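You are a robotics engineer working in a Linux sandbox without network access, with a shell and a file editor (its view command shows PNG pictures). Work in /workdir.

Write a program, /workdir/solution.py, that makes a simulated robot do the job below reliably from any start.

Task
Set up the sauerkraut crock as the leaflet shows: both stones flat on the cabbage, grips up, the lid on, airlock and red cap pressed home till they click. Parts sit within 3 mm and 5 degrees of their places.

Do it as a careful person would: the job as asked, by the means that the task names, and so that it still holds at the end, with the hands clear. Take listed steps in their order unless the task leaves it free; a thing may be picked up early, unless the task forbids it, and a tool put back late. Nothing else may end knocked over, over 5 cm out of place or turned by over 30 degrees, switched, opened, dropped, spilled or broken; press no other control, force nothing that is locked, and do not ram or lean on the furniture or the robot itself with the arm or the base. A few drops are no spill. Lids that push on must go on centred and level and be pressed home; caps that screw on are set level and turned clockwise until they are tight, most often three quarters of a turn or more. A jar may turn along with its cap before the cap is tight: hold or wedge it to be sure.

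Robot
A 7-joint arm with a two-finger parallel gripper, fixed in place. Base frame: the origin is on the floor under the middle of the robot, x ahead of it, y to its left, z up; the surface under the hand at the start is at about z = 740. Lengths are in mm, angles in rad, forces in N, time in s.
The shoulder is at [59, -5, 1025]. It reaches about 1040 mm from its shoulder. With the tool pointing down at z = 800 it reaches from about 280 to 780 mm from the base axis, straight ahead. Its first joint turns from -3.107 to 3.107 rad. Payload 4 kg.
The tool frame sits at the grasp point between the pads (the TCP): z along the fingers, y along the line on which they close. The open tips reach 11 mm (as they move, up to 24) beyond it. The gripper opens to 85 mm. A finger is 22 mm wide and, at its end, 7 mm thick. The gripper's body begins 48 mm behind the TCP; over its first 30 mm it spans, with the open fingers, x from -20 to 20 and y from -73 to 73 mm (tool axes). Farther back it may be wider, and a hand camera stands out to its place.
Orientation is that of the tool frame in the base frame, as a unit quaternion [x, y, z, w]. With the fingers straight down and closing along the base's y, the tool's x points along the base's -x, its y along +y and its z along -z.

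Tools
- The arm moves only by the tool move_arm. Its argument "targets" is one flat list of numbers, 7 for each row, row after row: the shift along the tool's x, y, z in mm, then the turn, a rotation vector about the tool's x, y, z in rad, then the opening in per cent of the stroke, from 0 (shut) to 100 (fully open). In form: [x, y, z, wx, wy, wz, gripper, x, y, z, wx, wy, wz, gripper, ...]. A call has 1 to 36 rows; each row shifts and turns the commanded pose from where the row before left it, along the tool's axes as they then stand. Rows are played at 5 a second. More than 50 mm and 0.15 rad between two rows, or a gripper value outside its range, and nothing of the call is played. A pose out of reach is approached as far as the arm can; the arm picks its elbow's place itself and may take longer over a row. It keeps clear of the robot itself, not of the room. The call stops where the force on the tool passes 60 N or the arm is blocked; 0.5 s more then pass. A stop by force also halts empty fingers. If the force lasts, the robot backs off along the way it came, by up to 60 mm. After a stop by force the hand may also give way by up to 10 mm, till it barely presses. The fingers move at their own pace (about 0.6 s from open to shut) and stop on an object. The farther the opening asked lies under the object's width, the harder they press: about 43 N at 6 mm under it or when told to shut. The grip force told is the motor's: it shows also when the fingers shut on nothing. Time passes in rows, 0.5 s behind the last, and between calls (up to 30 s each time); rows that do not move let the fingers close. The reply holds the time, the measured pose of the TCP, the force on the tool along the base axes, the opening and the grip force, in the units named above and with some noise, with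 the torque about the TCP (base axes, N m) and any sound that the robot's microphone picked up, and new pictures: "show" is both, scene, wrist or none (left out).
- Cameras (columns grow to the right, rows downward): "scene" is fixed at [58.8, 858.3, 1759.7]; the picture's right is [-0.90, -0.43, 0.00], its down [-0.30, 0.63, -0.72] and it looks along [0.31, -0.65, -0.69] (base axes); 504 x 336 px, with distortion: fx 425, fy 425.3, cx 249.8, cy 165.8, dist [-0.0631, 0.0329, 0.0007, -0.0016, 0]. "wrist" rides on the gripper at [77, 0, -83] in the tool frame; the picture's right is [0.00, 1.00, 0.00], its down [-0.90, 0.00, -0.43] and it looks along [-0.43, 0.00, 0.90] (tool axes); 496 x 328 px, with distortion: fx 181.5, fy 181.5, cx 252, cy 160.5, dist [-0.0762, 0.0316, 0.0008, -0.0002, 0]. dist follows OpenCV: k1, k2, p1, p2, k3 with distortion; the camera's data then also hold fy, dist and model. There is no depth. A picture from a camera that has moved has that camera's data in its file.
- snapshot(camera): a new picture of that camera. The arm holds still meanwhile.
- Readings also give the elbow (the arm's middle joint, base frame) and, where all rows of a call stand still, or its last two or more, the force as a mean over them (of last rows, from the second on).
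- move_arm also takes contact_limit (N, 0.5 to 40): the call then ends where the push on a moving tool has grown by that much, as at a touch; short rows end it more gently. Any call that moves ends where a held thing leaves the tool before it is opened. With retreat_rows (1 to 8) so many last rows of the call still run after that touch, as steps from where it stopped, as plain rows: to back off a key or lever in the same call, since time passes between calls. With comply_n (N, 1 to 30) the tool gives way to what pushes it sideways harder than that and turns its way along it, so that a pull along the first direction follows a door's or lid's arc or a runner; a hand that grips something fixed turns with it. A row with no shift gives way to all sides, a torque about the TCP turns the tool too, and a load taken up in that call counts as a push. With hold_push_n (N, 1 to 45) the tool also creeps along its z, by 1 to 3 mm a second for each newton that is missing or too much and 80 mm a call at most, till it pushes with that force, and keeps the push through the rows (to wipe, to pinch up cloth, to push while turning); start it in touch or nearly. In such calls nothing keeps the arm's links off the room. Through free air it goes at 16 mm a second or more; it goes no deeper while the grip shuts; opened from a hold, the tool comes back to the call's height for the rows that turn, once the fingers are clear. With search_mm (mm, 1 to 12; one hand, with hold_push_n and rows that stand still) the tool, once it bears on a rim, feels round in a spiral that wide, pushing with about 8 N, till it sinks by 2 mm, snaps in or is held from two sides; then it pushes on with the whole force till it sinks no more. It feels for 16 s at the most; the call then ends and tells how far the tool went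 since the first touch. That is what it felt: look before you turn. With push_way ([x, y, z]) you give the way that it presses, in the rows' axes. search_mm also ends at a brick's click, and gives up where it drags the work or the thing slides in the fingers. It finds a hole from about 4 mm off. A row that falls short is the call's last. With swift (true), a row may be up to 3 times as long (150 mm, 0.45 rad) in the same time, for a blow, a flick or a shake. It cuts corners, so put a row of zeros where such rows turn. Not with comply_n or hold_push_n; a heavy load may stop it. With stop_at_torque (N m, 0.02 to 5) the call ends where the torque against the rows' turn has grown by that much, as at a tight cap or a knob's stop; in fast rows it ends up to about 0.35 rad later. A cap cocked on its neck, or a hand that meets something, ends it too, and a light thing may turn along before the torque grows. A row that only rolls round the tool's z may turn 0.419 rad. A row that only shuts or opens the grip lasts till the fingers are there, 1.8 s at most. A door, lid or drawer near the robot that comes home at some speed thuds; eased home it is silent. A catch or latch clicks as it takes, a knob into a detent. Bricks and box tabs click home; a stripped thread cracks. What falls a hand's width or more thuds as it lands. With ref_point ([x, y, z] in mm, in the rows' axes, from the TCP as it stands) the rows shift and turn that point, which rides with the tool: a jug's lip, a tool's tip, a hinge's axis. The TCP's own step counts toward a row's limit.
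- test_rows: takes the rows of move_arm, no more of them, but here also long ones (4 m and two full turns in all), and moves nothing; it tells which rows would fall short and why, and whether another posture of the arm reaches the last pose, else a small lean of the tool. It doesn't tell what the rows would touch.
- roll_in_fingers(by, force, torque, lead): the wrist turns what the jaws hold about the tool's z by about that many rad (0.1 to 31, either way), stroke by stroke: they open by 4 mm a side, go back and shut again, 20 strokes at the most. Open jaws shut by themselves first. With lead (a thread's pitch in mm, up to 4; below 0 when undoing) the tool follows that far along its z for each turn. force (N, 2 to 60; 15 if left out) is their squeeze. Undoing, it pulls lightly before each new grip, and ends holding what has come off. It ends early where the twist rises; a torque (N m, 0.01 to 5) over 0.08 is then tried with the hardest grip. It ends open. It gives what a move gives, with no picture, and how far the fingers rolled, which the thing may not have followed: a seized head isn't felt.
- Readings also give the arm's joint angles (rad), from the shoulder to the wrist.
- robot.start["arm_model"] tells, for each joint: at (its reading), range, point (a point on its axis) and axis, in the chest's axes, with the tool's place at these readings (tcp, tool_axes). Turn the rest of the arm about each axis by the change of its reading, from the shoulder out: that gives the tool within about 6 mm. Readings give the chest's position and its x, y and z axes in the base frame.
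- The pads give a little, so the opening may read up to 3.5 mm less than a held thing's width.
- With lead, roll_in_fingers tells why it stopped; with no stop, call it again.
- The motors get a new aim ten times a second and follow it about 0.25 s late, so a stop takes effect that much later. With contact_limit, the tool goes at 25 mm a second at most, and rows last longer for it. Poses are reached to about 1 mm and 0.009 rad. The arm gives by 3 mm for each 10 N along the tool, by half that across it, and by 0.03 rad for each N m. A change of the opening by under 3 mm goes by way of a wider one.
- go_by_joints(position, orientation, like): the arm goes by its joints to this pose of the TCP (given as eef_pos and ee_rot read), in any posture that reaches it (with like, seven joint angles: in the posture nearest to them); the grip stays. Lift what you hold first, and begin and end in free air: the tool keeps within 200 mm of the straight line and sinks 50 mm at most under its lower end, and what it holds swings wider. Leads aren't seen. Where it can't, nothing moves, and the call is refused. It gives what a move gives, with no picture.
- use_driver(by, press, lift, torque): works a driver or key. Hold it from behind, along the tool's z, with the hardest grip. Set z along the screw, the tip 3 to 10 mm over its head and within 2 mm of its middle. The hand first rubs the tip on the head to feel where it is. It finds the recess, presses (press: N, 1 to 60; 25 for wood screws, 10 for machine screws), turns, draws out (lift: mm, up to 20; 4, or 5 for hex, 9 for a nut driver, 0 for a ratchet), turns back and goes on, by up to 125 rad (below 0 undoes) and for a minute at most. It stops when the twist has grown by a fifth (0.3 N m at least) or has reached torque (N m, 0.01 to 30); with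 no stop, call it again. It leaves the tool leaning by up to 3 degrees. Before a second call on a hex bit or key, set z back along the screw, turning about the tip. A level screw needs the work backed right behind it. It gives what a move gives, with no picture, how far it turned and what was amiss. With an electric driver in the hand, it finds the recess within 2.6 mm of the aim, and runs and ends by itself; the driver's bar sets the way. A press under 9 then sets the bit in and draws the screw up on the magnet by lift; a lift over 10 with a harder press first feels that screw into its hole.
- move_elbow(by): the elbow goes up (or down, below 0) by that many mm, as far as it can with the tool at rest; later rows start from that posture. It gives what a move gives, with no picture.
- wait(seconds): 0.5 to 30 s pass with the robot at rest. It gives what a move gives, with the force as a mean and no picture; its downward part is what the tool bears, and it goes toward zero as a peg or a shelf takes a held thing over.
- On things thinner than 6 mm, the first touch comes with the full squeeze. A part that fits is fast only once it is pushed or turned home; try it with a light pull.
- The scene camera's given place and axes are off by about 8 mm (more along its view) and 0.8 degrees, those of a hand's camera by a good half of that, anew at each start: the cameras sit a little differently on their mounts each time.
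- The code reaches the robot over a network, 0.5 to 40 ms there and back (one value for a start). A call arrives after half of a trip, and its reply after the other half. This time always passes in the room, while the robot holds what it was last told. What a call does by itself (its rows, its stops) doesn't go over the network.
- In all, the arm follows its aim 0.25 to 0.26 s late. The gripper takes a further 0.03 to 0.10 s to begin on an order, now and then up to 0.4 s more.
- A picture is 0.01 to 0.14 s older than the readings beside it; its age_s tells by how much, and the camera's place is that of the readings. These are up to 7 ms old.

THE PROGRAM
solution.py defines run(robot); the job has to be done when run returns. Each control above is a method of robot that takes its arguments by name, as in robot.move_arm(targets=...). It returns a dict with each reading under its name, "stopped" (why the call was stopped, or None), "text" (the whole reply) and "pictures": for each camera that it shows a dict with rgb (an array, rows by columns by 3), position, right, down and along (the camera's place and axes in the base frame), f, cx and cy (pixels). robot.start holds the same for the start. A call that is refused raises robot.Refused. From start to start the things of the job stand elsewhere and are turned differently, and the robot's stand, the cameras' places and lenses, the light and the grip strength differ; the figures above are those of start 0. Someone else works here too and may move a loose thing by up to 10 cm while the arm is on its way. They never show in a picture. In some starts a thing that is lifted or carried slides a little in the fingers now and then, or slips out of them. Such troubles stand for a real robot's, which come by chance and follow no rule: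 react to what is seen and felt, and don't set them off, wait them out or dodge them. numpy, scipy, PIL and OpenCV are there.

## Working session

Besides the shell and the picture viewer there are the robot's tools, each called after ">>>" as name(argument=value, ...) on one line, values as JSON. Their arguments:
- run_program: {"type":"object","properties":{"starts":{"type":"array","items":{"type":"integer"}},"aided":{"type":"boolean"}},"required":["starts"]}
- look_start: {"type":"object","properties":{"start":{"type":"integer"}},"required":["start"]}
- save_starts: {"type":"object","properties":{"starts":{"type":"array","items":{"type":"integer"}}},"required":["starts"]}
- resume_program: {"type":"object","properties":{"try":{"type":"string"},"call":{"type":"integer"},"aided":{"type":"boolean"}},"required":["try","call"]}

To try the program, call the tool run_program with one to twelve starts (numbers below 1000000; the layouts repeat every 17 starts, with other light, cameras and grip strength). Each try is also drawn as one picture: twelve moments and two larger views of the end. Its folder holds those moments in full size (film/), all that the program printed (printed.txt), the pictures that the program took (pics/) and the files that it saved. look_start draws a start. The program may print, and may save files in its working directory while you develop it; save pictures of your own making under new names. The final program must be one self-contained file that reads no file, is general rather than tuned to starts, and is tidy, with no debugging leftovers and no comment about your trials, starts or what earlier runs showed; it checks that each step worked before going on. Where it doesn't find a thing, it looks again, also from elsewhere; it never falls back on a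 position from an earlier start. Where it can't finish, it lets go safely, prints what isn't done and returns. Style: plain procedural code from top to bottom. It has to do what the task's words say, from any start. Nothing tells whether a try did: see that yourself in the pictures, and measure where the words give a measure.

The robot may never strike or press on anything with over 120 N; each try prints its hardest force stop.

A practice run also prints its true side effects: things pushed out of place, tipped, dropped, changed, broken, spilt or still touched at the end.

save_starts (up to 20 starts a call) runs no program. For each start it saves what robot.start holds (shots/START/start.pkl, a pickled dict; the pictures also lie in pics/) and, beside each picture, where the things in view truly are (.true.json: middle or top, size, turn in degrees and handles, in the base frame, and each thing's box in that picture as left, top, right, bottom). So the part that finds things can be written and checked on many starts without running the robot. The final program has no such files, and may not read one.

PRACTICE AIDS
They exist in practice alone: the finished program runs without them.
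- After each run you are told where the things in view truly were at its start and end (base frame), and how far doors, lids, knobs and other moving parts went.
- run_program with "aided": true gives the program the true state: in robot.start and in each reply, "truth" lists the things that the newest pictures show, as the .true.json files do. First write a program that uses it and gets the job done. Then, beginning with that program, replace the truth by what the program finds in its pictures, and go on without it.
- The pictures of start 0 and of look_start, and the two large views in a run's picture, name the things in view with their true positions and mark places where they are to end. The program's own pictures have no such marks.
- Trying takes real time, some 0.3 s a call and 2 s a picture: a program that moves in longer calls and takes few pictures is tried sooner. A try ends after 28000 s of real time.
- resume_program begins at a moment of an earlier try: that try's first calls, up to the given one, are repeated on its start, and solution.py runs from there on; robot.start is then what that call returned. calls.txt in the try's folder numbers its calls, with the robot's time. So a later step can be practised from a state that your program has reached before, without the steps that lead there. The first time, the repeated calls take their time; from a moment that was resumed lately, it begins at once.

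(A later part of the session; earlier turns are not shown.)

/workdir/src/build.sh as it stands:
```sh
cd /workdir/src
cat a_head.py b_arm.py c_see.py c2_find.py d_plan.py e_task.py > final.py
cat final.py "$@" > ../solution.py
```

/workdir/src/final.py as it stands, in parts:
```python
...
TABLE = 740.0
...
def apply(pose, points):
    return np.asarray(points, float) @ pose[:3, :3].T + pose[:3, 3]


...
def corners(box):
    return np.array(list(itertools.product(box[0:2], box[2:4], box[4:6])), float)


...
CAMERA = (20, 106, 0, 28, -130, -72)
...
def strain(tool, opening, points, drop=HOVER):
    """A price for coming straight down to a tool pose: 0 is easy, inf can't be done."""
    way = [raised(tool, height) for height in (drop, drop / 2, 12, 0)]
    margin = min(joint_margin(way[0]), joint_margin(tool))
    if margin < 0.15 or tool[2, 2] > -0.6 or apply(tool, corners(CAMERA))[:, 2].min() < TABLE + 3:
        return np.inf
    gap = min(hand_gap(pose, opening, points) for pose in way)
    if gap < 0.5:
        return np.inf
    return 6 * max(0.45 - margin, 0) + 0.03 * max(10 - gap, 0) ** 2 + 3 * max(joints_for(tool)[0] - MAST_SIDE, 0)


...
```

```bash
cd /workdir; cat src/d_plan.py src/e_task.py
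```

```text
# ---------------------------------------------------------------- choosing grips

def pinch(point, floor, heading, lean, width):
    """The tool pose whose pads close on a point while their lowest corner stays at `floor`."""
    z = floor + tip_reach(width) * np.cos(lean) + 11 * abs(np.sin(lean))
    back = (z - point[2]) * np.tan(lean)
    return tool_pose((point[0] - back * np.cos(heading), point[1] - back * np.sin(heading), z), heading, lean)


def grips(name):
    """The ways to hold a part. `final` marks those with which it can go into its place."""
    found = []

    def add(pose, width, price, final=True):
        for room, extra in ((26, 0), (14, 0.4), (6, 1.5)):
            opening = min(width + room, STROKE)
            found.append(dict(pose=pose, width=width, opening=opening, price=price + extra, final=final))

    if KIND[name] == "stone":
        for side, lean in itertools.product(range(4), np.radians([0, 12, 24, 34])):
            width = 41 if side % 2 else 14
            add(pinch((0, 25.9, 29), 20.5, side * np.pi / 2, lean, width), width, 1.5 * (side % 2) + 5 * lean ** 2)
    elif name == "airlock":
        for along, lean in itertools.product((50, 60), np.radians([45, 38, 52])):
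            price = (along - 50) / 10 + 4 * abs(lean - np.pi / 4)
            add(inverse(LYING) @ pinch((42 - along, 0, 15.5), 2.5, 0, lean, 31), 31, price)
        for along, side, lean in itertools.product((52, 36, 70), (0, np.pi), np.radians([0, 15, 30, 45, -15])):
            price = abs(along - 52) / 20 + abs(lean)
            add(inverse(LYING) @ pinch((42 - along, 0, 15.5), 3, side, lean, 31), 31, price, final=False)
        for side, lean in itertools.product((-np.pi / 2, np.pi / 2), np.radians([0, 12, 24, 36])):
            add(inverse(LYING) @ pinch((-11, 0, 27), 21.5, side, lean, 62), 62, 3 + 2 * lean, final=False)
    else:
        height, floor, width = (29, 21.5, 39) if name == "lid" else (7.5, 2.0, 37.5)
        for lean in np.radians([0, 6, 11, 20, 30]):
            add(pinch((0, 0, height), floor, 0, lean, width), width, 12 * (lean - 0.15) ** 2)
        for lean, higher in itertools.product(np.radians([-42, -24, -12, 40, 48]), (0, 3)):
            price = 12 * (lean - 0.15) ** 2 + higher / 3
            add(pinch((0, 0, height), floor + higher, 0, lean, width), width, price, final=False)
    return found


def seat_pose(name, heading):
    """A part's pose in its place, on the thing below it as last seen."""
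    below, height = SEAT[name]
    return shift(*apply(W["things"][below], (0, 0, height))) @ turn(z=heading)


def seat_headings(name):
    """The headings that a part may have in its place. A stone has to face the one that is in already."""
    if KIND[name] != "stone":
        return headings(24)
    if MATE[name] in stacked():
        x, y, _ = W["things"][MATE[name]][:3, 0]
        return [np.arctan2(-y, -x)]
    return [W["split"] + np.pi * (name == "second stone")]


def best_pick(name, pose, grip, points):
    """Price and pose (among its likenesses) for taking a part with this grip."""
    options = []
    for like in likenesses(name, pose):
        tool = like @ grip["pose"]
        twist = abs(wrap(heading_of(tool) - polar(tool[:3, 3])[0]))
        options.append((grip["price"] + 0.2 * twist + strain(tool, grip["opening"], points), like))
    return min(options, key=lambda option: option[0])


def seat_prices(name, grip_pose, width, angles):
    """The price of setting a part into its place at each of these headings."""
    points = obstacles(name, *(["airlock"] if name == "cap" else ["lid"] if name == "lid" else []))
    prices = []
    for angle in angles:
        tool = seat_pose(name, angle) @ grip_pose
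        twist = abs(wrap(heading_of(tool) - polar(tool[:3, 3])[0]))
        prices.append(0.2 * twist + strain(tool, width + 10, points, HOVER + 10))
    return np.array(prices)


def final_grips(name, pose, angles):
    """Grips that take the part from `pose` to its place, each with its price for every heading."""
    points = obstacles(name)
    options, known = [], {}
    for grip in grips(name):
        price, like = best_pick(name, pose, grip, points) if grip["final"] else (np.inf, None)
        if np.isfinite(price):
            key = grip["pose"].tobytes()
            if key not in known:
                known[key] = seat_prices(name, grip["pose"], grip["width"], angles)
            options.append((price + known[key], dict(grip, like=like)))
    return options


def choose_split():
    """The heading of the line between the stones that suits the grips on both of them best."""
    angles = headings(24)
    options = ([prices for prices, _ in final_grips(name, W["things"][name], angles)] for name in MATE)
    first, second = (np.min([np.full(24, 50.0)] + prices, 0) for prices in options)
    W["split"] = angles[np.argmin(first + np.roll(second, 12))]


def direct_grip(name, pose):
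    """The cheapest grip that takes the part from `pose` to its place, and its price."""
    options = [(prices.min(), grip) for prices, grip in final_grips(name, pose, seat_headings(name))]
    return min(options, key=lambda option: option[0], default=(np.inf, None))


def free_spots(name):
    """Open places on the table among the things, the nearest first."""
    here = middle(name, W["things"][name])[:2]
    points = obstacles(name)[:, :2]
    size = np.ptp(SKIN[KIND[name]], axis=0).max() / 2
    spots = []
    for offset in itertools.product(range(-450, 451, 30), repeat=2):
        spot = here + offset
        inside = (W["work area"] @ (*spot, 1)).max() < 40 and (W["table"] @ (*spot, 1)).max() < -100
        if inside and 430 < polar(spot)[1] < 640:
            room = np.linalg.norm(points - spot, axis=1).min() - size
            if room > 15:
                spots.append((np.hypot(*offset) + 6 * max(60 - room, 0), spot))
    return [spot for _, spot in sorted(spots, key=lambda option: option[0])]


def detour_grip(name):
    """A grip and a spot to lay the part down on first, where it can't go straight to its place."""
    points = obstacles(name)
    picks = [(*best_pick(name, W["things"][name], grip, points), grip) for grip in grips(name)]
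    picks = sorted((option for option in picks if np.isfinite(option[0])), key=lambda option: option[0])[:8]
    best = (np.inf, None)
    for spot in free_spots(name)[:24:4] if picks else []:
        for angle in polar(spot)[0] + headings(8):
            pose = resting(KIND[name], *spot, angle)
            onward = direct_grip(name, pose)[0]
            for price, like, grip in picks if np.isfinite(onward) else []:
                price += onward + strain(pose @ grip["pose"], grip["width"] + 20, points)
                if price < best[0]:
                    best = (price, dict(grip, like=like, detour=pose))
        if best[0] < picks[0][0] + 3:
            break
    return best


def choose_grip(name):
    """The best grip on a part where it lies, with a detour if need be; None where there is none."""
    price, grip = direct_grip(name, W["things"][name])
    if price > 5.5:
        other_price, other = detour_grip(name)
        if other_price + 1 < price:
            return other
    return grip if np.isfinite(price) else None


def quarter_turns(spot, heading):
    """For each of the two quarter turns that bring a cap over: the grip, and the cap's middle before and after."""
    flat, on_edge = (shift(*spot, TABLE + height) @ turn(z=heading) for height in (6.5, 18.75))
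    first, second = (tool_pose(corner, 0, np.radians(48)) @ shift(11 * side, 0, -tip_reach(37.5))
                     for corner, side in (((0, 0, -5), 1), ((5, 0, 0), -1)))
    return [(first, flat, on_edge), (second, on_edge, flat)]


def turning_place():
    """A spot and a heading with room for the hand to lean to both sides over the cap."""
    points, best = obstacles("cap"), (np.inf, None)
    for spot in free_spots("cap")[:60:4]:
        for heading in polar(spot)[0] + headings(12):
            grip, flat, _ = quarter_turns(spot, heading)[0]
            tools = [flat @ turn(y=angle) @ grip for angle in np.linspace(0, np.pi / 2, 5)]
            if least_gap(tools, 50, points) > 10:
                price = sum(strain(tool, 50, points, 40) for tool in tools[::2])
                best = min(best, (price, (spot, heading)), key=lambda option: option[0])
        if best[0] < 0.5:
            break
    return best[1]


# ---------------------------------------------------------------- looking round

def overlook(bearing, radius, lean=0.5, z=1060):
    """A list with a picture down on the table from this place; empty where the hand can't go there."""
    lean = min(lean, (radius - 245) / HAND)
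    if not travel(within_reach(tool_pose(from_polar(min(bearing, MAST_SIDE), radius, z), bearing, lean))):
        return []
    if not W["held"] and W["asked"] < STROKE:
        fingers(STROKE)
    return [look()]


def look_round(bearing):
    """Pictures of the table from six places about this bearing."""
    stations = ((0, 450, 0.5), (0.55, 450, 0.5), (0.35, 620, 0.75),
                (0, 620, 0.75), (-0.35, 620, 0.75), (-0.55, 450, 0.5))
    return [view for side, radius, lean in stations for view in overlook(bearing + side, radius, lean)]


def survey():
    """Look over the table where the scene camera points, and find everything."""
    scene = W["robot"].start["pictures"]["scene"]
    aim = scene["position"] + scene["along"] * (TABLE - scene["position"][2]) / scene["along"][2]
    W["bearing"] = polar(aim)[0]
    fingers(STROKE)
    untangle(here=False)
    views = []
    for side in (0, 0.45, -0.45):
        views += look_round(W["bearing"] + side)
        if len(views) < 3:
            continue
        calibrate(views)
        W["table"] = find_table(views)
        find_things(views, [name for name in KIND if name not in W["things"]])
        if len(W["things"]) == len(KIND):
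            break
    for _ in range(2 if W["things"] else 0):
        refine_mount([(without_others(name, views), OUTLINES[KIND[name]], pose)
                      for name, pose in W["things"].items() if name not in ("airlock", "holder")])
        for name, pose in W["things"].items():
            better = settle(name, [pose], OUTLINES[KIND[name]], without_others(name, views))
            W["things"][name] = pose if better is None else better


def search(name):
    """Look for a thing from above where it should be, then from its sides, then everywhere."""
    crock, (x, y, _) = W["things"]["crock"], middle(name, W["things"][name])
    bearing, radius = polar(crock[:3, 3] if name in stacked() else (x, y))
    views = []
    for side, back, z in ((0, 28, highest(stacked()) + 80), (0.25, 140, 1060), (-0.25, 140, 1060)):
        new = overlook(bearing + side, np.clip(radius - back, 330, 720), z=z)
        # A single slanting picture can't tell a flat cap from one on its edge.
        if new and (name != "cap" or name in stacked()) and relocate(name, new, 160):
            return True
        views += new
    if views and relocate(name, views, 160):
        return True
    if name in SEAT and name not in W["seated"]:
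        if views and np.hypot(x - crock[0, 3], y - crock[1, 3]) < 130:
            W["things"][name] = seat_pose(name, 0)
            if relocate(name, views):
                return True
        W["things"][name] = resting(KIND[name], x, y, 0)
    for side in (0, 0.45, -0.45):
        views = look_round(W["bearing"] + side)
        if views and relocate(name, views, 700):
            return True
    return False


# ---------------------------------------------------------------- picking up and laying down

def approach(name):
    """Put the open fingers round a part, following it if it gets moved. Returns the grip or None."""
    for _ in range(7):
        grip = choose_grip(name)
        if grip is None:
            return None
        W["things"][name] = grip["like"]
        fingers(grip["opening"])
        if not travel(raised(grip["like"] @ grip["pose"], HOVER)):
            return None
        if not relocate(name, [look()]):
            if not search(name):
                return None
            continue
        distance, angle = apart(W["things"][name] @ grip["pose"], grip["like"] @ grip["pose"])
        if distance > 12 or angle > 0.15:
            continue
        tool = W["things"][name] @ grip["pose"]
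        play([raised(tool, HOVER - 15)])
        if lower(tool, 5, 4, 0) < 3 and (name in stacked() or relocate(name, [look()], 10)):
            distance, angle = apart(W["things"][name] @ grip["pose"], W["tool"])
            if distance < 3.5 and angle < 0.1:
                return grip
        rise(HOVER)
        if not relocate(name, [look()]) and not search(name):
            return None
    return None


def grasp(name, width):
    """Shut the fingers; tells whether they hold something of this width."""
    fingers(0)
    W["width"] = width
    W["held"] = name if abs(W["opening"] - width) < 4 else None
    return bool(W["held"])


def pick(name):
    """Take a part and lift it. Returns the grip, or None where the hand is still empty."""
    grip = approach(name)
    if grip is None:
        return None
    slack = inverse(W["tool"]) @ W["things"][name] @ grip["pose"]
    W["in hand"] = shift(slack[0, 3], 0, slack[2, 3]) @ turn(y=rotvec(slack)[1]) @ inverse(grip["pose"])
    W["seated"].discard(name)
    if not grasp(name, grip["width"]):
        fingers(grip["opening"])
    rise(HOVER)
    return grip if W["held"] else None


def let_go(room):
    """Open the fingers so much wider than the held part, and lift them clear."""
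    name, W["held"] = W["held"], None
    if name:
        W["things"][name] = W["tool"] @ W["in hand"]
        fingers(W["width"] + room)
    rise(HOVER)


def lower(goal, force, step, beyond=14):
    """Feel down to a pose and beyond; a stop on the way is tried twice. Returns the height over the pose."""
    for _ in range(2):
        feel(raised(goal, -beyond), force, step)
        if W["tool"][2, 3] - goal[2, 3] < 3:
            break
    return W["tool"][2, 3] - goal[2, 3]


def hover(goal):
    """Carry the held part to a tool pose and take a picture. Returns it, or None where that fails."""
    view = look() if W["held"] and travel(goal) else None
    if view is None or not W["held"]:
        return None
    check_hand(view)
    return view


def set_down(pose):
    """Bring the held part down on the table at this pose; tells whether it stands there."""
    if not hover(raised(pose @ inverse(W["in hand"]), 45)):
        return False
    tool = pose @ inverse(W["in hand"])
    play([raised(tool, 25)])
    if lower(tool, 3, 2) < 12:
        return bool(W["held"])
    rise(HOVER)
    return False


def put_aside():
    """Lay the held part on a free spot, or else on what is under it."""
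    name, points = W["held"], obstacles(W["held"])
    poses = [resting(KIND[name], *spot, angle) for spot in free_spots(name)[:24:6] for angle in headings(12)]
    poses.sort(key=lambda pose: strain(pose @ inverse(W["in hand"]), W["width"] + 20, points))
    if not any(set_down(pose) for pose in poses[:4]) and W["held"]:
        lower(raised(W["aim"], TABLE + 20 - W["aim"][2, 3]), 3, 4)
    let_go(20)


def turn_cap_over():
    """Set the held cap down and bring its open side down, taking it anew for each quarter turn."""
    place = turning_place()
    if place is None or not set_down(resting("cap", *place[0], place[1])):
        return
    tips = shift(z=tip_reach(37.5))
    for grip, before, after in quarter_turns(*place):
        W["held"], W["things"]["cap"] = None, resting("cap", *place[0], 0)
        fingers(49)
        swing = [raised(blend(W["aim"] @ tips, before @ grip @ tips, share), 5) @ inverse(tips)
                 for share in np.linspace(0, 1, 24)]
        play(swing)
        lower(before @ grip, 5, 2, 0)
        if not grasp("cap", 37.5):
            fingers(49)
            break
        W["in hand"] = inverse(after @ turn(y=np.pi / 2) @ grip) @ W["things"]["cap"]
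        lifted = raised(before, TABLE + 32 - before[2, 3])
        play([lifted @ turn(y=angle) @ grip for angle in np.linspace(0, np.pi / 2, 16)], 8)
        if not W["held"]:
            break
        lower(after @ turn(y=np.pi / 2) @ grip, 2.5, 1.5, 4)
    let_go(12)


# ---------------------------------------------------------------- putting in place

def seat_tool(name, heading):
    """The tool pose at which the held part sits in its place."""
    return seat_pose(name, heading) @ inverse(W["in hand"])


def line_up(name):
    """Hover with the held part, measuring it and its seat. Returns the tool pose that seats it."""
    below = SEAT[name][0]
    back, height = {"stone": (35, 80), "lid": (65, 60), "airlock": (0, 45), "cap": (35, 35)}[KIND[name]]
    for _ in range(5):
        angles, crock = seat_headings(name), W["things"]["crock"]
        heading = angles[np.argmin(seat_prices(name, inverse(W["in hand"]), W["width"], angles))]
        goal = seat_tool(name, heading)
        way = heading_of(goal)
        view = hover(within_reach(shift(-back * np.cos(way), -back * np.sin(way), height) @ goal))
        if not view or not (relocate(below, [view]) or search(below)):
            return None
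        if MATE.get(name) in stacked() and apart(crock, W["things"]["crock"])[0] > 5:
            if not search(MATE[name]):
                return None
            continue
        distance, angle = apart(goal, seat_tool(name, heading))
        if distance < 8 and angle < 0.08:
            return seat_tool(name, heading)
    return None


def press(force):
    """Push the held part down, then take the load off again."""
    feel(raised(W["aim"], -force - 5), force, 1)
    play([raised(W["aim"], W["tool"][2, 3] - W["aim"][2, 3])])


def bed_in(name, goal):
    """Finish seating a part that touches near its place: a stone is set true, the others are pressed home."""
    if name in MATE:
        for _ in range(5):
            if W["held"] and beside(goal):
                trim(raised(goal, W["tool"][2, 3] + 3 - goal[2, 3]))
                lower(goal, 4, 2)
    else:
        for force in (10,) if name == "lid" else (12, 20, 30):
            if W["held"] and name not in W["seated"]:
                press(force)
    # The airlock and the cap count as seated only by their click.
    if W["held"] and name not in ("airlock", "cap"):
        W["seated"].add(name)


def insert(name):
    """Lower the held part till it is felt to sit in its place, feeling round where it stops high."""
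    entry, force, step, slack = {"stone": (62, 4, 3, 9), "lid": (26, 5, 2, 4),
                                 "airlock": (32, 3, 1.2, 12), "cap": (20, 2.5, 0.8, 6)}[KIND[name]]
    for ahead, aside in ((0, 0), (0, 0), (2, 0), (-2, 0), (0, 2), (0, -2), (4, 0), (-4, 0)):
        goal = line_up(name)
        if goal is None:
            return
        goal = shift(*apply(turn(z=heading_of(goal)), (ahead, aside, 0))) @ goal
        berth = goal @ W["in hand"] @ shift(y=2 * (MATE.get(name) in stacked())) @ inverse(W["in hand"])
        if not W["held"] or not travel(raised(berth, entry)):
            return
        for _ in range(2):
            if beside(berth):
                trim(raised(berth, entry))
        if -12.5 < lower(berth, force, step) < slack:
            bed_in(name, goal)
        if name in W["seated"] or not W["held"]:
            return
        rise(entry)


def in_place(name):
    """Whether a part was felt to seat and was last seen where it belongs."""
    if name not in W["seated"] or name not in stacked():
        return False
    distance, angle = apart(W["things"][name], seat_pose(name, seat_headings(name)[0]))
    return name not in MATE or distance < 2.2 and (angle < 0.06 or MATE[name] not in stacked())


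def move(name):
    """Take a part and bring it one step on: into its place, or else to where it can be taken better."""
    grip = pick(name)
    if grip is None:
        return
    if name == "cap" and W["cap upside down"]:
        turn_cap_over()
    elif "detour" in grip:
        if set_down(grip["detour"]):
            let_go(20)
    else:
        insert(name)
        if name in W["seated"] or not W["held"]:
            let_go(11 if name in MATE else 26)
        if name in W["seated"]:
            (x, y, _), (cos, sin, _) = W["things"][name][:3, 3], W["things"][name][:3, 0]
            W["things"][name] = shift(x, y, seat_pose(name, 0)[2, 3]) @ turn(z=np.arctan2(sin, cos))
    if W["held"]:
        put_aside()


def set_in_place(name):
    """Get one part into its place, starting over wherever a step fails."""
    for attempt in range(14):
        if (attempt or name in W["seated"]) and not search(name) or in_place(name):
            break
        move(name)
    return in_place(name)


def run(robot):
    """Find everything, put the parts in place in the leaflet's order, and report."""
    W.update({"robot": robot, "things": {}, "leaflet": np.zeros((0, 3)), "held": None, "seated": set(),
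              "asked": STROKE, "tint": np.ones(3), "mount": MOUNT})
    note(robot.start)
    W["aim"] = W["tool"]
    survey()
    if {"crock", *MATE} <= set(W["things"]):
        places = [middle(name, pose)[:2] for name, pose in W["things"].items()]
        W["work area"] = ConvexHull(places, qhull_options="QJ").equations
        choose_split()
        # One stone can nudge the other, so both are looked at again before the lid hides them.
        for name in (*MATE, *SEAT):
            if name not in W["things"] or not set_in_place(name):
                break
    overlook(W["bearing"], 480)
    undone = [name for name in SEAT if not in_place(name)]
    print("Not in place: " + ", ".join(undone) if undone else "The crock is set up.")
```

```bash
cd /workdir; python - <<'EOF'
p='src/a_head.py'
s=open(p).read()
old='''    if margin < 0.15 or tool[2, 2] > -0.6 or apply(tool, corners(CAMERA))[:, 2].min() < TABLE + 3:
        return np.inf
'''
new='''    too_flat = tool[2, 2] > -0.6 or apply(tool, corners(CAMERA))[:, 2].min() < TABLE + 3
    if margin < 0.15 or too_flat:
        return np.inf
'''
import glob
for p in glob.glob('src/[a-e]*_*.py'):
    s=open(p).read()
    if old in s:
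        open(p,'w').write(s.replace(old,new)); print('edited',p)
EOF
sh src/build.sh; python -c "import ast;ast.parse(open('/workdir/solution.py').read())"; python -m pyflakes solution.py 2>/dev/null; awk 'length>120' solution.py | wc -l; cmp solution.py src/final.py && echo pure; cp solution.py /tmp/final_unaided_a.py; cat src/c_see.py
```

```text
edited src/b_arm.py
0
pure


# ---------------------------------------------------------------- pictures

# Where the hand camera sits in the tool frame, by design; calibrate() corrects it.
MOUNT = shift(77, 0, -83.3) @ turn(y=np.radians(-25.5)) @ turn(z=np.pi / 2)


def project(view, points):
    """Pixels of points given in the base frame."""
    local = apply(inverse(view["tool"] @ W["mount"]), points)
    x, y = (local[:, :2] / np.maximum(local[:, 2:], 1)).T
    k1, k2, p1, p2, k3 = view["dist"]
    r2 = np.minimum(x * x + y * y, 4)
    gain = 1 + r2 * (k1 + r2 * (k2 + r2 * k3))
    bent = np.column_stack([x * gain + 2 * p1 * x * y + p2 * (r2 + 2 * x * x),
                            y * gain + p1 * (r2 + 2 * y * y) + 2 * p2 * x * y])
    return bent * view["lens"][[0, 1], [0, 1]] + view["lens"][:2, 2]


def rays(view, pixels):
    """The camera's place and the unit directions in which it sees these pixels."""
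    camera = view["tool"] @ W["mount"]
    flat = cv2.undistortPoints(np.float64(pixels)[:, None], view["lens"], view["dist"])[:, 0]
    ways = np.column_stack([flat, np.ones(len(flat))]) @ camera[:3, :3].T
    return camera[:3, 3], ways / np.linalg.norm(ways, axis=1, keepdims=True)


def covered(view, clouds, margin):
    """The pixels that these convex shapes cover, widened by a margin."""
    mask = np.zeros(view["rgb"].shape[:2], np.uint8)
    for cloud in clouds:
        cv2.fillConvexPoly(mask, cv2.convexHull(np.int32(project(view, cloud).clip(-2000, 2000).round())), 1)
    return cv2.dilate(mask, np.ones((2 * margin + 1, 2 * margin + 1))) > 0


def hand_pixels(view):
    """The pixels that the robot's own fingers and palm cover."""
    boxes = [corners(box) for box in finger_boxes(view["opening"]) + [(-38, 38, 0, 38, -85, -59)]]
    return covered(view, [apply(view["tool"], box * (1, side, 1)) for box in boxes for side in (1, -1)], 2)


def between(image, low, high, soft):
    """1 where a value lies between the limits, fading to 0 over `soft` at each of them."""
    return np.clip(np.minimum(image - low, high - image) / soft + 0.5, 0, 1)


def table_colour(rgb):
    """The colour of the brightest third of a picture."""
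    light = rgb.mean(2)
    return np.maximum(np.median(rgb[light >= np.percentile(light, 65)], 0), 1)


def develop(view):
    """Balance a picture so that the table is white, and add its colour channels and colour classes."""
    rgb = view["rgb"] / (W["tint"] * table_colour(view["rgb"]).mean())
    light, red, warm = rgb.mean(2), rgb[..., 0] - rgb[..., 1], rgb[..., 0] - rgb[..., 2]
    view.update(light=light, dark=-light, red=red, warm=warm, cool=-3 * warm, hidden=hand_pixels(view))
    red, warm = red / (light + 0.02), warm / (light + 0.02)
    view.update(tan=red.clip(-0.05, 0.25), pink=red.clip(0, 0.7))
    view["is red"] = between(red, 0.8, 9, 0.3)
    view["is brown"] = between(red, 0.2, 0.9, 0.15) * between(light, -1, 0.45, 0.15)
    view["is tan"] = between(red, 0.07, 0.5, 0.06) * between(light, 0.25, 9, 0.12)
    view["is wood"] = view["is tan"] * between(warm, 0.38, 9, 0.4)
    view["is clear"] = between(red, -0.3, -0.02, 0.05) * between(light, 0.45, 9, 0.1)
    view["is white"] = between(warm, -0.2, 0.2, 0.05) * between(light, 0.5, 9, 0.1)
    return view


def look():
    """A picture from the hand, with the pose and the opening at which it was taken."""
    reply = note(W["robot"].move_arm(targets=[0.0] * 6 + [100 * W["asked"] / STROKE], show="wrist"))
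    return make_view(reply["pictures"]["wrist"])


def make_view(picture):
    """A developed picture together with its lens and the present readings."""
    lens = [[picture["f"], 0, picture["cx"]], [0, picture.get("fy", picture["f"]), picture["cy"]], [0, 0, 1]]
    return develop(dict(tool=W["tool"], opening=W["opening"], rgb=np.float32(picture["rgb"]), lens=np.array(lens),
                        dist=np.array(picture.get("dist", np.zeros(5)), float)))


def sample(image, pixels, order=1):
    return map_coordinates(image, np.moveaxis(pixels, -1, 0)[::-1], order=order, mode="nearest")


def in_sight(pixels, hidden):
    """Which pixels lie inside the picture and are not hidden."""
    height, width = hidden.shape
    inside = ((pixels > 3) & (pixels < (width - 4, height - 4))).all(-1)
    return inside & ~sample(hidden, pixels, 0)


# ---------------------------------------------------------------- fitting outlines

def silhouette(view, cloud):
    """Points about 2 pixels apart on a convex shape's outline, with their pixels and outward normals."""
    local = apply(inverse(view["tool"] @ W["mount"]), cloud)
    flat = local[:, :2] / np.maximum(local[:, 2:], 1) * view["lens"][0, 0]
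    hull = cv2.convexHull(np.float32(flat), returnPoints=False)[:, 0]
    hull = np.append(hull, hull[0])
    arc = np.append(0, np.cumsum(np.linalg.norm(np.diff(flat[hull], axis=0), axis=1)))
    stations = np.linspace(0, arc[-1], int(np.clip(arc[-1] / 2, 16, 240)), endpoint=False) + 0.01
    side = np.clip(np.searchsorted(arc, stations) - 1, 0, len(hull) - 2)
    way = cloud[hull[side + 1]] - cloud[hull[side]]
    points = cloud[hull[side]] + way * ((stations - arc[side]) / np.diff(arc)[side])[:, None]
    pixels = project(view, points)
    along = project(view, points + 0.01 * way) - pixels
    return points, pixels, along[:, ::-1] * (1, -1) / np.linalg.norm(along, axis=1, keepdims=True)


def edge_steps(view, channel, pixels, normals, reach):
    """How much the channel falls outward, in half pixels from -reach to reach across an outline.

    "any" takes a step of either sign, and "line" the height of a thin red line.
    """
    stations = np.arange(-reach - 1, reach + 1.01, 0.5)
    across = pixels[:, None] + stations[:, None] * normals[:, None]
    along = (normals[:, ::-1] * (1, -1))[:, None]

    def steps(image):
        profile = sum(sample(image, across + side * along) for side in (-1, 0, 1)) / 6
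        return profile[:, :-4] + profile[:, 1:-3] - profile[:, 3:-1] - profile[:, 4:]

    if channel == "line":
        return sum(sample(view["red"], across[:, 2:-2] + side * along) for side in (-1, 0, 1))
    if channel == "any":
        return np.sqrt(steps(view["light"]) ** 2 + steps(view["warm"]) ** 2)
    return steps(view[channel])


def edge_offsets(view, channel, pixels, normals, reach):
    """Where along each normal the nearest strong edge lies, and whether there is one."""
    steps = edge_steps(view, channel, pixels, normals, reach)
    stations = np.linspace(-reach, reach, steps.shape[1])
    peaks = (steps[:, 1:-1] > steps[:, :-2]) & (steps[:, 1:-1] >= steps[:, 2:])
    best = (peaks * steps[:, 1:-1] * np.exp(-0.5 * (stations[1:-1] / reach) ** 2)).argmax(1)
    rows = np.arange(len(best))
    before, peak, after = (steps[rows, best + k] for k in range(3))
    offsets = stations[best + 1] + 0.25 * (before - after) / np.minimum(before - 2 * peak + after, -1e-6)
    return offsets, peaks[rows, best] & (peak > 0.02)


def edge_points(view, outline, pose, reach):
    """The points of an outline that have an edge near, their pixels, normals and offsets, and the count in sight.

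    An outline is a convex cloud, the channel in which it is bright, and clouds that hide parts of it.
    """
    cloud, channel, screens = outline
    points, pixels, normals = silhouette(view, apply(pose, cloud))
    seen = in_sight(pixels, view["hidden"] | covered(view, [apply(pose, screen) for screen in screens], 1))
    if channel == "line":
        eye = (view["tool"] @ W["mount"])[:3, 3]
        seen &= ((points - apply(pose, cloud.mean(0))) * (eye - points)).sum(1) > 0
    offsets, found = edge_offsets(view, channel, pixels, normals, reach)
    return points[seen & found], pixels[seen & found], normals[seen & found], offsets[seen & found], seen.sum()


def fit(outlines, pose, views, pivot, leeway, reaches=(7, 4, 3, 2, 2)):
    """Move a pose until its outlines lie on the pictures' edges.

    `leeway` tells how far the pose may shift and turn along the axes of `pivot`.
    Returns the pose and the share of the visible outline that found its edge.
    """
    leeway = np.array(leeway, float)
    free = np.flatnonzero(leeway)
    nudges = [pivot @ shift(*step[:3]) @ turn(*step[3:]) @ inverse(pivot) for step in 1e-3 * np.eye(6)[free]]
    change, moved, share = np.zeros(6), pose, 0.0
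    for reach in reaches:
        slopes, offsets, visible = [], [], 0
        for view, outline in itertools.product(views, outlines):
            points, pixels, normals, offset, count = edge_points(view, outline, moved, reach)
            slopes.append(np.transpose([((project(view, apply(nudge, points)) - pixels) * normals).sum(1) * 1e3
                                        for nudge in nudges]))
            offsets.append(offset)
            visible += count
        slopes, offsets = np.vstack(slopes), np.concatenate(offsets)
        if len(offsets) < 10:
            return pose, 0.0
        step = np.zeros(len(free))
        for scale in np.linspace(0.6, 0.2, 8) * reach:
            weighted = slopes.T / (1 + ((offsets - slopes @ step) / scale) ** 2)
            step = np.linalg.solve(weighted @ slopes + np.diag(leeway[free] ** -2),
                                   weighted @ offsets - change[free] * leeway[free] ** -2)
        change[free] += step
        moved = pivot @ shift(*change[:3]) @ turn(*change[3:]) @ inverse(pivot) @ pose
        share = (np.abs(offsets - slopes @ step) < 1).sum() / visible
    return moved, share


def pad_outlines(opening):
    """The outlines of the two finger pads in the tool frame."""
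    y, tip = opening / 2 - 0.3, tip_reach(opening) - 1
    pad = np.vstack([corners((-9.4, 9.4, y, y + 8, tip - 1, tip)),
                     corners((-10.4, 10.4, y, y + 8, tip - 36, tip - 35))])
    screens = [corners((-13, 13, y + 6, y + 15, tip - 44, tip - 8)),
               corners((-16, 16, y - 4, y + 20, tip - 49, tip - 33))]
    return [(pad * (1, side, 1), "dark", [screen * (1, side, 1) for screen in screens]) for side in (1, -1)]


def calibrate(views):
    """Measure the camera's tint, and its place on the hand from where it shows the pads."""
    light = np.sort([view["light"] for view in views], 0)[-2:].mean(0)
    clean = dict(views[0], tool=np.eye(4), dark=-light, hidden=np.zeros(light.shape, bool))
    outlines = pad_outlines(np.mean([view["opening"] for view in views]))
    points, _, normals = map(np.vstack, zip(*(silhouette(clean, cloud) for cloud, _, _ in outlines)))
    tips = points[:, 2] > points[:, 2].max() - 9

    def contrast(offset):
        pixels = project(clean, points[tips] + offset)
        step = sample(light, pixels + 2 * normals[tips]) - sample(light, pixels - 2 * normals[tips])
        return np.minimum(step, 0.4).mean()

    rough = shift(*max(itertools.product(np.arange(-15, 15.1, 2), repeat=3), key=contrast))
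    pose, share = fit(outlines, rough, [clean], W["mount"], (9, 9, 9, 0.002, 0.002, 0.01), (4, 3, 2, 2, 2))
    if share > 0.5:
        W["mount"] = inverse(pose) @ W["mount"]
    W["pads"] = (clean, outlines)
    tint = np.median([table_colour(view["rgb"]) / table_colour(view["rgb"]).mean() for view in views], 0)
    W["tint"] = tint / tint.mean()
    for view in views:
        develop(view)


def refine_mount(sightings):
    """Adjust the camera's place on the hand, along with the things' places, till all pictures agree.

    A sighting is a list of pictures, a thing's outlines and its pose.
    """
    pads, outlines = W["pads"]
    edges = []
    for index, (views, outlines, pose) in enumerate([([pads], outlines, np.eye(4))] + sightings):
        for view, outline in itertools.product(views, outlines):
            points, pixels, normals, offsets, _ = edge_points(view, outline, pose, 3)
            edges.append((index, view, points, pixels + offsets[:, None] * normals, normals))

    def misfit(change):
        W["mount"] = MOUNT @ shift(*change[:3]) @ turn(*change[3:6] / 600)
        shifts = np.vstack([np.zeros(3), np.column_stack([change[6:].reshape(-1, 2), np.zeros(len(sightings))])])
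        return np.concatenate([((project(view, points + shifts[index]) - pixels) * normals).sum(1)
                               for index, view, points, pixels, normals in edges] + [change[:6] / 10])

    start = inverse(MOUNT) @ W["mount"]
    start = np.concatenate([start[:3, 3], 600 * rotvec(start), np.zeros(2 * len(sightings))])
    misfit(least_squares(misfit, start, loss="cauchy", f_scale=0.5, max_nfev=15).x)


# ---------------------------------------------------------------- the leaflet

def find_leaflet(views):
    """Points on the leaflet's sloping face, from marks that two pictures share."""
    sift, marks, points = cv2.SIFT_create(contrastThreshold=0.02), [], [np.zeros((0, 3))]
    for view in views:
        keys, codes = sift.detectAndCompute(np.uint8(np.clip(210 * view["light"], 0, 255)), np.uint8(~view["hidden"]))
        if len(keys) > 2:
            marks.append((*rays(view, [key.pt for key in keys]), codes))
    for (eye_a, ways_a, codes_a), (eye_b, ways_b, codes_b) in itertools.combinations(marks, 2):
        pairs = [(m.queryIdx, m.trainIdx) for m, n in cv2.BFMatcher().knnMatch(codes_a, codes_b, 2)
                 if m.distance < 0.8 * n.distance]
        for i, j in pairs:
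            a, b = ways_a[i], ways_b[j]
            (s, t), *_ = np.linalg.lstsq(np.column_stack([a, -b]), eye_b - eye_a, rcond=None)
            if a @ b < 0.985 and min(s, t) > 0 and np.linalg.norm(eye_a + s * a - eye_b - t * b) < 5:
                points.append([eye_a + s * a])
    points = np.vstack(points)
    points = points[(points[:, 2] > TABLE + 40) & (points[:, 2] < TABLE + LEAFLET[2])]
    width, depth, height = LEAFLET
    best = (0, None, None)
    for heading in W["bearing"] + np.radians(np.arange(-60, 60.1, 1)):
        local = apply(turn(z=-heading), points)
        foot = local[:, 0] - (local[:, 2] - TABLE) * depth / height
        near = np.abs(foot[:, None] - foot) < 6
        if len(near) and near.sum(1).max() > best[0]:
            on_face = near[near.sum(1).argmax()]
            best = (on_face.sum(), heading, np.median(foot[on_face]), *np.percentile(local[on_face, 1], (4, 96)))
    if best[0] < 12:
        return np.zeros((0, 3))
    _, heading, foot, right, left = best
    right, left = min(right - 20, left + 20 - width), max(left + 20, right - 20 + width)
    face = [(foot + depth * up, y, TABLE + height * up) for up in np.linspace(0, 1, 28)
            for y in np.arange(right, left + 6, 12)]
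    return apply(turn(z=heading), face)
```

>>> run_program(starts=[1000,1001,1002,1003,1004,1005,1006,1007,1008,1009,1010,1011])

```text
start 1000: the program ran to its end; ended at 424 s after 232 calls; force stops 0; side effects: none; picture: runs/032_start1000/film.png
truly, at the start (base frame, mm): stoneware crock middle [625.0, -84.0, 804.0], turned 99.0 degrees; weighting stone middle [574.0, 115.0, 758.0], turned 2.0 degrees; weighting stone middle [493.0, -309.0, 758.0], turned 98.0 degrees; crock lid middle [743.0, 193.0, 758.0], turned -90.0 degrees; airlock middle [725.0, 364.0, 756.0], turned 97.0 degrees; red airlock cap middle [744.0, 70.0, 746.0], turned -109.0 degrees; airlock holder middle [615.0, 329.0, 756.0], turned -86.0 degrees
truly, at the end (base frame, mm): stoneware crock middle [625.0, -84.0, 804.0], turned 99.0 degrees; crock lid middle [626.0, -83.0, 879.0], turned -122.0 degrees; airlock middle [626.0, -83.0, 917.0], turned -158.0 degrees; red airlock cap middle [626.0, -83.0, 956.0], turned -121.0 degrees
The crock is set up.

start 1001: the program ran to its end; ended at 277 s after 133 calls; force stops 0; side effects: none; picture: runs/032_start1001/film.png
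truly, at the start (base frame, mm): stoneware crock middle [521.0, 307.0, 804.0], turned -42.0 degrees; weighting stone middle [411.0, 509.0, 758.0], turned 131.0 degrees; weighting stone middle [701.0, 194.0, 758.0], turned -12.0 degrees; crock lid middle [557.0, 574.0, 758.0], turned -36.0 degrees; airlock middle [298.0, 463.0, 756.0], turned -62.0 degrees; red airlock cap middle [732.0, 328.0, 746.0], turned -153.0 degrees
truly, at the end (base frame, mm): stoneware crock middle [521.0, 307.0, 804.0], turned -42.0 degrees; crock lid middle [519.0, 307.0, 879.0], turned -50.0 degrees; airlock middle [519.0, 307.0, 917.0], turned 48.0 degrees; red airlock cap middle [519.0, 307.0, 956.0], turned -154.0 degrees; airlock holder middle [321.0, 598.0, 756.0], turned -45.0 degrees
The crock is set up.

start 1002: the program ran to its end; ended at 321 s after 157 calls; force stops 0; side effects: none; picture: runs/032_start1002/film.png
truly, at the start (base frame, mm): stoneware crock middle [473.0, -172.0, 804.0], turned 72.0 degrees; weighting stone middle [664.0, -190.0, 758.0], turned -72.0 degrees; weighting stone middle [643.0, -420.0, 758.0], turned 132.0 degrees; crock lid middle [698.0, 54.0, 758.0], turned -93.0 degrees; airlock middle [664.0, 211.0, 756.0], turned -4.0 degrees; red airlock cap middle [815.0, -166.0, 746.0], turned 45.0 degrees; airlock holder middle [600.0, 195.0, 756.0], turned -90.0 degrees
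truly, at the end (base frame, mm): stoneware crock middle [473.0, -172.0, 804.0], turned 72.0 degrees; crock lid middle [473.0, -171.0, 879.0], turned -123.0 degrees; airlock middle [473.0, -171.0, 917.0], turned -13.0 degrees; red airlock cap middle [473.0, -171.0, 956.0], turned 44.0 degrees
The crock is set up.

start 1003: the program ran to its end; ended at 366 s after 178 calls; force stops 0; side effects: none; picture: runs/032_start1003/film.png
truly, at the start (base frame, mm): stoneware crock middle [408.0, -87.0, 804.0], turned -78.0 degrees; weighting stone middle [527.0, 129.0, 758.0], turned -166.0 degrees; weighting stone middle [584.0, -80.0, 758.0], turned 14.0 degrees; crock lid middle [696.0, 79.0, 758.0], turned -97.0 degrees; airlock middle [507.0, 333.0, 756.0], turned 151.0 degrees; red airlock cap middle [715.0, -89.0, 746.0], turned 89.0 degrees
truly, at the end (base frame, mm): stoneware crock middle [408.0, -87.0, 804.0], turned -78.0 degrees; crock lid middle [409.0, -88.0, 879.0], turned -67.0 degrees; airlock middle [409.0, -88.0, 917.0], turned -28.0 degrees; red airlock cap middle [409.0, -88.0, 956.0], turned 88.0 degrees
The crock is set up.

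start 1004: the program ran to its end; ended at 328 s after 160 calls; force stops 0; side effects: none; picture: runs/032_start1004/film.png
truly, at the start (base frame, mm): stoneware crock middle [626.0, -247.0, 804.0], turned -70.0 degrees; weighting stone middle [740.0, 200.0, 758.0], turned -76.0 degrees; weighting stone middle [624.0, -418.0, 758.0], turned -37.0 degrees; crock lid middle [602.0, -2.0, 758.0], turned -135.0 degrees; airlock middle [434.0, 17.0, 756.0], turned 124.0 degrees; red airlock cap middle [402.0, -220.0, 746.0], turned -87.0 degrees
truly, at the end (base frame, mm): stoneware crock middle [626.0, -247.0, 804.0], turned -70.0 degrees; crock lid middle [625.0, -246.0, 879.0], turned -165.0 degrees; airlock middle [625.0, -246.0, 917.0], turned 0.0 degrees; red airlock cap middle [625.0, -246.0, 956.0], turned -177.0 degrees; leaflet middle [857.0, -248.0, 873.0], turned -85.0 degrees
The crock is set up.

start 1005: the program ran to its end; ended at 361 s after 181 calls; force stops 0; side effects: none; picture: runs/032_start1005/film.png
truly, at the start (base frame, mm): stoneware crock middle [703.0, -37.0, 804.0], turned 89.0 degrees; weighting stone middle [519.0, 150.0, 758.0], turned 43.0 degrees; weighting stone middle [718.0, -196.0, 758.0], turned 68.0 degrees; crock lid middle [735.0, 206.0, 758.0], turned -90.0 degrees; airlock middle [517.0, 386.0, 756.0], turned 27.0 degrees; red airlock cap middle [583.0, -87.0, 746.0], turned 25.0 degrees
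truly, at the end (base frame, mm): stoneware crock middle [703.0, -37.0, 804.0], turned 89.0 degrees; crock lid middle [701.0, -36.0, 879.0], turned -108.0 degrees; airlock middle [701.0, -36.0, 917.0], turned 163.0 degrees; red airlock cap middle [701.0, -36.0, 956.0], turned -65.0 degrees; airlock holder middle [600.0, 345.0, 756.0], turned -90.0 degrees
The crock is set up.

start 1006: the program ran to its end; ended at 291 s after 139 calls; force stops 0; side effects: none; picture: runs/032_start1006/film.png
truly, at the start (base frame, mm): stoneware crock middle [656.0, -176.0, 804.0], turned 5.0 degrees; weighting stone middle [488.0, -35.0, 758.0], turned 6.0 degrees; weighting stone middle [413.0, -288.0, 758.0], turned -158.0 degrees; crock lid middle [694.0, 41.0, 758.0], turned -104.0 degrees; airlock middle [532.0, 84.0, 756.0], turned -105.0 degrees; red airlock cap middle [730.0, -312.0, 746.0], turned 79.0 degrees; airlock holder middle [600.0, 195.0, 756.0], turned -90.0 degrees
truly, at the end (base frame, mm): stoneware crock middle [656.0, -176.0, 804.0], turned 5.0 degrees; crock lid middle [655.0, -176.0, 879.0], turned -120.0 degrees; airlock middle [655.0, -176.0, 917.0], turned 153.0 degrees; red airlock cap middle [655.0, -176.0, 956.0], turned 93.0 degrees; airlock holder middle [600.0, 195.0, 756.0], turned -90.0 degrees
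The crock is set up.

start 1007: the program ran to its end; ended at 387 s after 199 calls; force stops 0; side effects: none; picture: runs/032_start1007/film.png
truly, at the start (base frame, mm): stoneware crock middle [662.0, -17.0, 804.0], turned 83.0 degrees; weighting stone middle [408.0, 182.0, 758.0], turned 16.0 degrees; weighting stone middle [515.0, -207.0, 758.0], turned -97.0 degrees; crock lid middle [734.0, 319.0, 758.0], turned 92.0 degrees; airlock middle [562.0, 152.0, 756.0], turned -49.0 degrees; red airlock cap middle [466.0, -32.0, 746.0], turned -95.0 degrees
truly, at the end (base frame, mm): stoneware crock middle [662.0, -17.0, 804.0], turned 83.0 degrees; crock lid middle [661.0, -16.0, 879.0], turned 63.0 degrees; airlock middle [661.0, -16.0, 917.0], turned 166.0 degrees; red airlock cap middle [661.0, -16.0, 956.0], turned -5.0 degrees; leaflet middle [920.0, -43.0, 873.0], turned -101.0 degrees
The crock is set up.

start 1008: the program ran to its end; ended at 318 s after 146 calls; force stops 0; side effects: none; picture: runs/032_start1008/film.png
truly, at the start (base frame, mm): stoneware crock middle [664.0, -126.0, 804.0], turned -6.0 degrees; weighting stone middle [457.0, 213.0, 758.0], turned -105.0 degrees; weighting stone middle [463.0, -259.0, 758.0], turned 115.0 degrees; crock lid middle [668.0, 69.0, 758.0], turned -1.0 degrees; airlock middle [776.0, 217.0, 756.0], turned -142.0 degrees; red airlock cap middle [800.0, -117.0, 746.0], turned 145.0 degrees
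truly, at the end (base frame, mm): stoneware crock middle [664.0, -126.0, 804.0], turned -6.0 degrees; crock lid middle [663.0, -125.0, 879.0], turned -15.0 degrees; airlock middle [663.0, -125.0, 917.0], turned -89.0 degrees; red airlock cap middle [663.0, -125.0, 956.0], turned 158.0 degrees
The crock is set up.

start 1009: the program ran to its end; ended at 374 s after 182 calls; force stops 0; side effects: none; picture: runs/032_start1009/film.png
truly, at the start (base frame, mm): stoneware crock middle [664.0, -145.0, 804.0], turned 158.0 degrees; weighting stone middle [435.0, -43.0, 758.0], turned -164.0 degrees; weighting stone middle [743.0, -357.0, 758.0], turned 66.0 degrees; crock lid middle [701.0, 89.0, 758.0], turned -86.0 degrees; airlock middle [527.0, 206.0, 756.0], turned 131.0 degrees; red airlock cap middle [472.0, -296.0, 746.0], turned -1.0 degrees; airlock holder middle [565.0, 144.0, 756.0], turned -93.0 degrees
truly, at the end (base frame, mm): stoneware crock middle [664.0, -145.0, 804.0], turned 158.0 degrees; crock lid middle [665.0, -144.0, 879.0], turned -116.0 degrees; airlock middle [665.0, -144.0, 917.0], turned -1.0 degrees; red airlock cap middle [665.0, -144.0, 956.0], turned -16.0 degrees; airlock holder middle [565.0, 144.0, 756.0], turned -93.0 degrees
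The crock is set up.

start 1010: the program ran to its end; ended at 404 s after 208 calls; force stops 0; side effects: none; picture: runs/032_start1010/film.png
truly, at the start (base frame, mm): stoneware crock middle [708.0, -128.0, 804.0], turned -119.0 degrees; weighting stone middle [458.0, -43.0, 758.0], turned 47.0 degrees; weighting stone middle [524.0, -242.0, 758.0], turned 129.0 degrees; crock lid middle [525.0, 134.0, 758.0], turned -18.0 degrees; airlock middle [797.0, 192.0, 756.0], turned 113.0 degrees; red airlock cap middle [769.0, -323.0, 746.0], turned 55.0 degrees
truly, at the end (base frame, mm): stoneware crock middle [708.0, -128.0, 804.0], turned -119.0 degrees; crock lid middle [709.0, -129.0, 879.0], turned -86.0 degrees; airlock middle [709.0, -129.0, 917.0], turned 175.0 degrees; red airlock cap middle [709.0, -129.0, 956.0], turned 70.0 degrees; airlock holder middle [687.0, 164.0, 756.0], turned -55.0 degrees
The crock is set up.

start 1011: the program ran to its end; ended at 312 s after 146 calls; force stops 0; side effects: none; picture: runs/032_start1011/film.png
truly, at the start (base frame, mm): stoneware crock middle [538.0, 478.0, 804.0], turned -44.0 degrees; weighting stone middle [352.0, 426.0, 758.0], turned 132.0 degrees; weighting stone middle [675.0, 246.0, 758.0], turned 29.0 degrees; crock lid middle [494.0, 716.0, 758.0], turned -44.0 degrees; airlock middle [353.0, 637.0, 756.0], turned -144.0 degrees; red airlock cap middle [696.0, 519.0, 746.0], turned -110.0 degrees; airlock holder middle [315.0, 603.0, 756.0], turned -54.0 degrees
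truly, at the end (base frame, mm): stoneware crock middle [538.0, 478.0, 804.0], turned -44.0 degrees; crock lid middle [539.0, 477.0, 879.0], turned -31.0 degrees; airlock middle [539.0, 477.0, 917.0], turned -177.0 degrees; red airlock cap middle [539.0, 477.0, 956.0], turned -113.0 degrees; airlock holder middle [314.0, 603.0, 756.0], turned -53.0 degrees
The crock is set up.
```

```bash
cd /workdir; ls runs/032_start1000 runs/032_start1000/pics runs/032_start1000/film | head -120; head -30 runs/032_start1000/calls.txt | cut -c1-250; cat dev/stones.py; cat dev/drops2.py
```

```text
runs/032_start1000:
calls.txt
film
film.png
pics
printed.txt
solution.py

runs/032_start1000/film:
00_0s.png
01_24s.png
02_49s.png
03_75s.png
04_96s.png
05_127s.png
06_156s.png
07_200s.png
08_240s.png
09_290s.png
10_365s.png
11_424s.png

runs/032_start1000/pics:
000_scene.json
000_scene.png
000_wrist.json
000_wrist.png
007_wrist.json
007_wrist.png
011_wrist.json
011_wrist.png
015_wrist.json
015_wrist.png
025_wrist.json
025_wrist.png
029_wrist.json
029_wrist.png
032_wrist.json
032_wrist.png
038_wrist.json
038_wrist.png
043_wrist.json
043_wrist.png
050_wrist.json
050_wrist.png
052_wrist.json
052_wrist.png
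066_wrist.json
066_wrist.png
071_wrist.json
071_wrist.png
075_wrist.json
075_wrist.png
082_wrist.json
082_wrist.png
096_wrist.json
096_wrist.png
099_wrist.json
099_wrist.png
102_wrist.json
102_wrist.png
107_wrist.json
107_wrist.png
112_wrist.json
112_wrist.png
118_wrist.json
118_wrist.png
131_wrist.json
131_wrist.png
135_wrist.json
135_wrist.png
139_wrist.json
139_wrist.png
151_wrist.json
151_wrist.png
156_wrist.json
156_wrist.png
159_wrist.json
159_wrist.png
165_wrist.json
165_wrist.png
177_wrist.json
177_wrist.png
182_wrist.json
182_wrist.png
186_wrist.json
186_wrist.png
193_wrist.json
193_wrist.png
196_wrist.json
196_wrist.png
207_wrist.json
207_wrist.png
218_wrist.json
218_wrist.png
227_wrist.json
227_wrist.png
238_wrist.json
238_wrist.png
242_wrist.json
242_wrist.png
246_wrist.json
246_wrist.png
252_wrist.json
252_wrist.png
265_wrist.json
265_wrist.png
268_wrist.json
268_wrist.png
1 0.7 s move_arm
2 2.0 s move_arm
3 10.1 s go_by_joints
4 11.1 s move_arm
5 12.3 s wait
6 13.0 s move_arm
7 17.9 s move_arm
8 19.1 s wait
9 19.8 s move_arm
10 24.4 s move_arm
11 25.6 s wait
12 26.3 s move_arm
13 30.9 s move_arm
14 32.1 s wait
15 33.4 s move_arm
16 34.6 s wait
17 35.5 s go_by_joints
18 36.4 s move_arm
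19 37.6 s wait
20 38.4 s move_arm
21 42.9 s move_arm
22 44.1 s wait
23 44.9 s move_arm
24 49.2 s move_arm
25 50.0 s move_arm
26 62.4 s move_arm
27 68.0 s move_arm
28 69.2 s wait
29 69.9 s move_arm
30 70.8 s move_arm
# true offsets of the stones from the crock's axis in the last picture before the lid goes on
import os; os.environ['NOBUILD']='1'
from data import *
for r in sorted(glob.glob('/workdir/runs/%s_*/log.pkl'%sys.argv[1])):
    run=r.split('/')[-2]; out=None
    for e in log(run)['log']:
        T=e.get('truth') or []; c=[t for t in T if t['name']==A.TRUE['crock']]; s=[t for t in T if t['name']==A.TRUE['stone'] and t['centre'][2]>800]
        if c and len(s)==2 and e['state']['held'] not in S.MATE: out=[(np.round((A.true_pose('first stone',t)[:3,3]-c[0]['centre'])-(0,0,14),1).tolist(),t['yaw'],t['tilt']) for t in s]
    print(run,out)
import os; os.environ['NOBUILD']='1'
from data import *
n=0; picks={}
for r in sorted(glob.glob('/workdir/runs/0[2-9][0-9]_*/log.pkl')):
    run=r.split('/')[-2]
    if run[:3] in('021','024','030'): continue
    L=pickle.load(open(r,'rb'))['log']; n+=1; g=None
    for i,e in enumerate(L):
        if e['stack'][:2]==['fingers','grasp']: g=i
        h=e['state']['held']
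        if h and e['opening']<5 and g is not None and 'crock' in e['state']['things']:
            c=e['state']['things']['crock'][:3,3]; P=np.array([x['eef_pos'] for x in L[g:i+1]])
            nxt=[t for x in L[i:] if x.get('pictures') for t in x.get('truth') or [] if t['name']==A.TRUE[S.KIND[h]]]
            t=min(nxt[:2] if h in S.MATE else nxt[:1],key=lambda t:np.linalg.norm(np.array(t['centre'][:2])-P[-1,:2])) if nxt else None
            print(run[4:],h[:6],'dt %.1f'%(e['time_s']-L[g]['time_s']),'up %.0f'%(P[-1,2]-P[0,2]),'across %.0f'%np.linalg.norm(P[-1,:2]-P[0,:2]),'to crock %.0f'%np.linalg.norm(P[-1,:2]-c[:2]),e['stack'][1:3],t and ('moved %.0f'%np.linalg.norm(np.array(t['centre'][:2])-P[-1,:2]),t['tilt']))
print(n,'runs')
```

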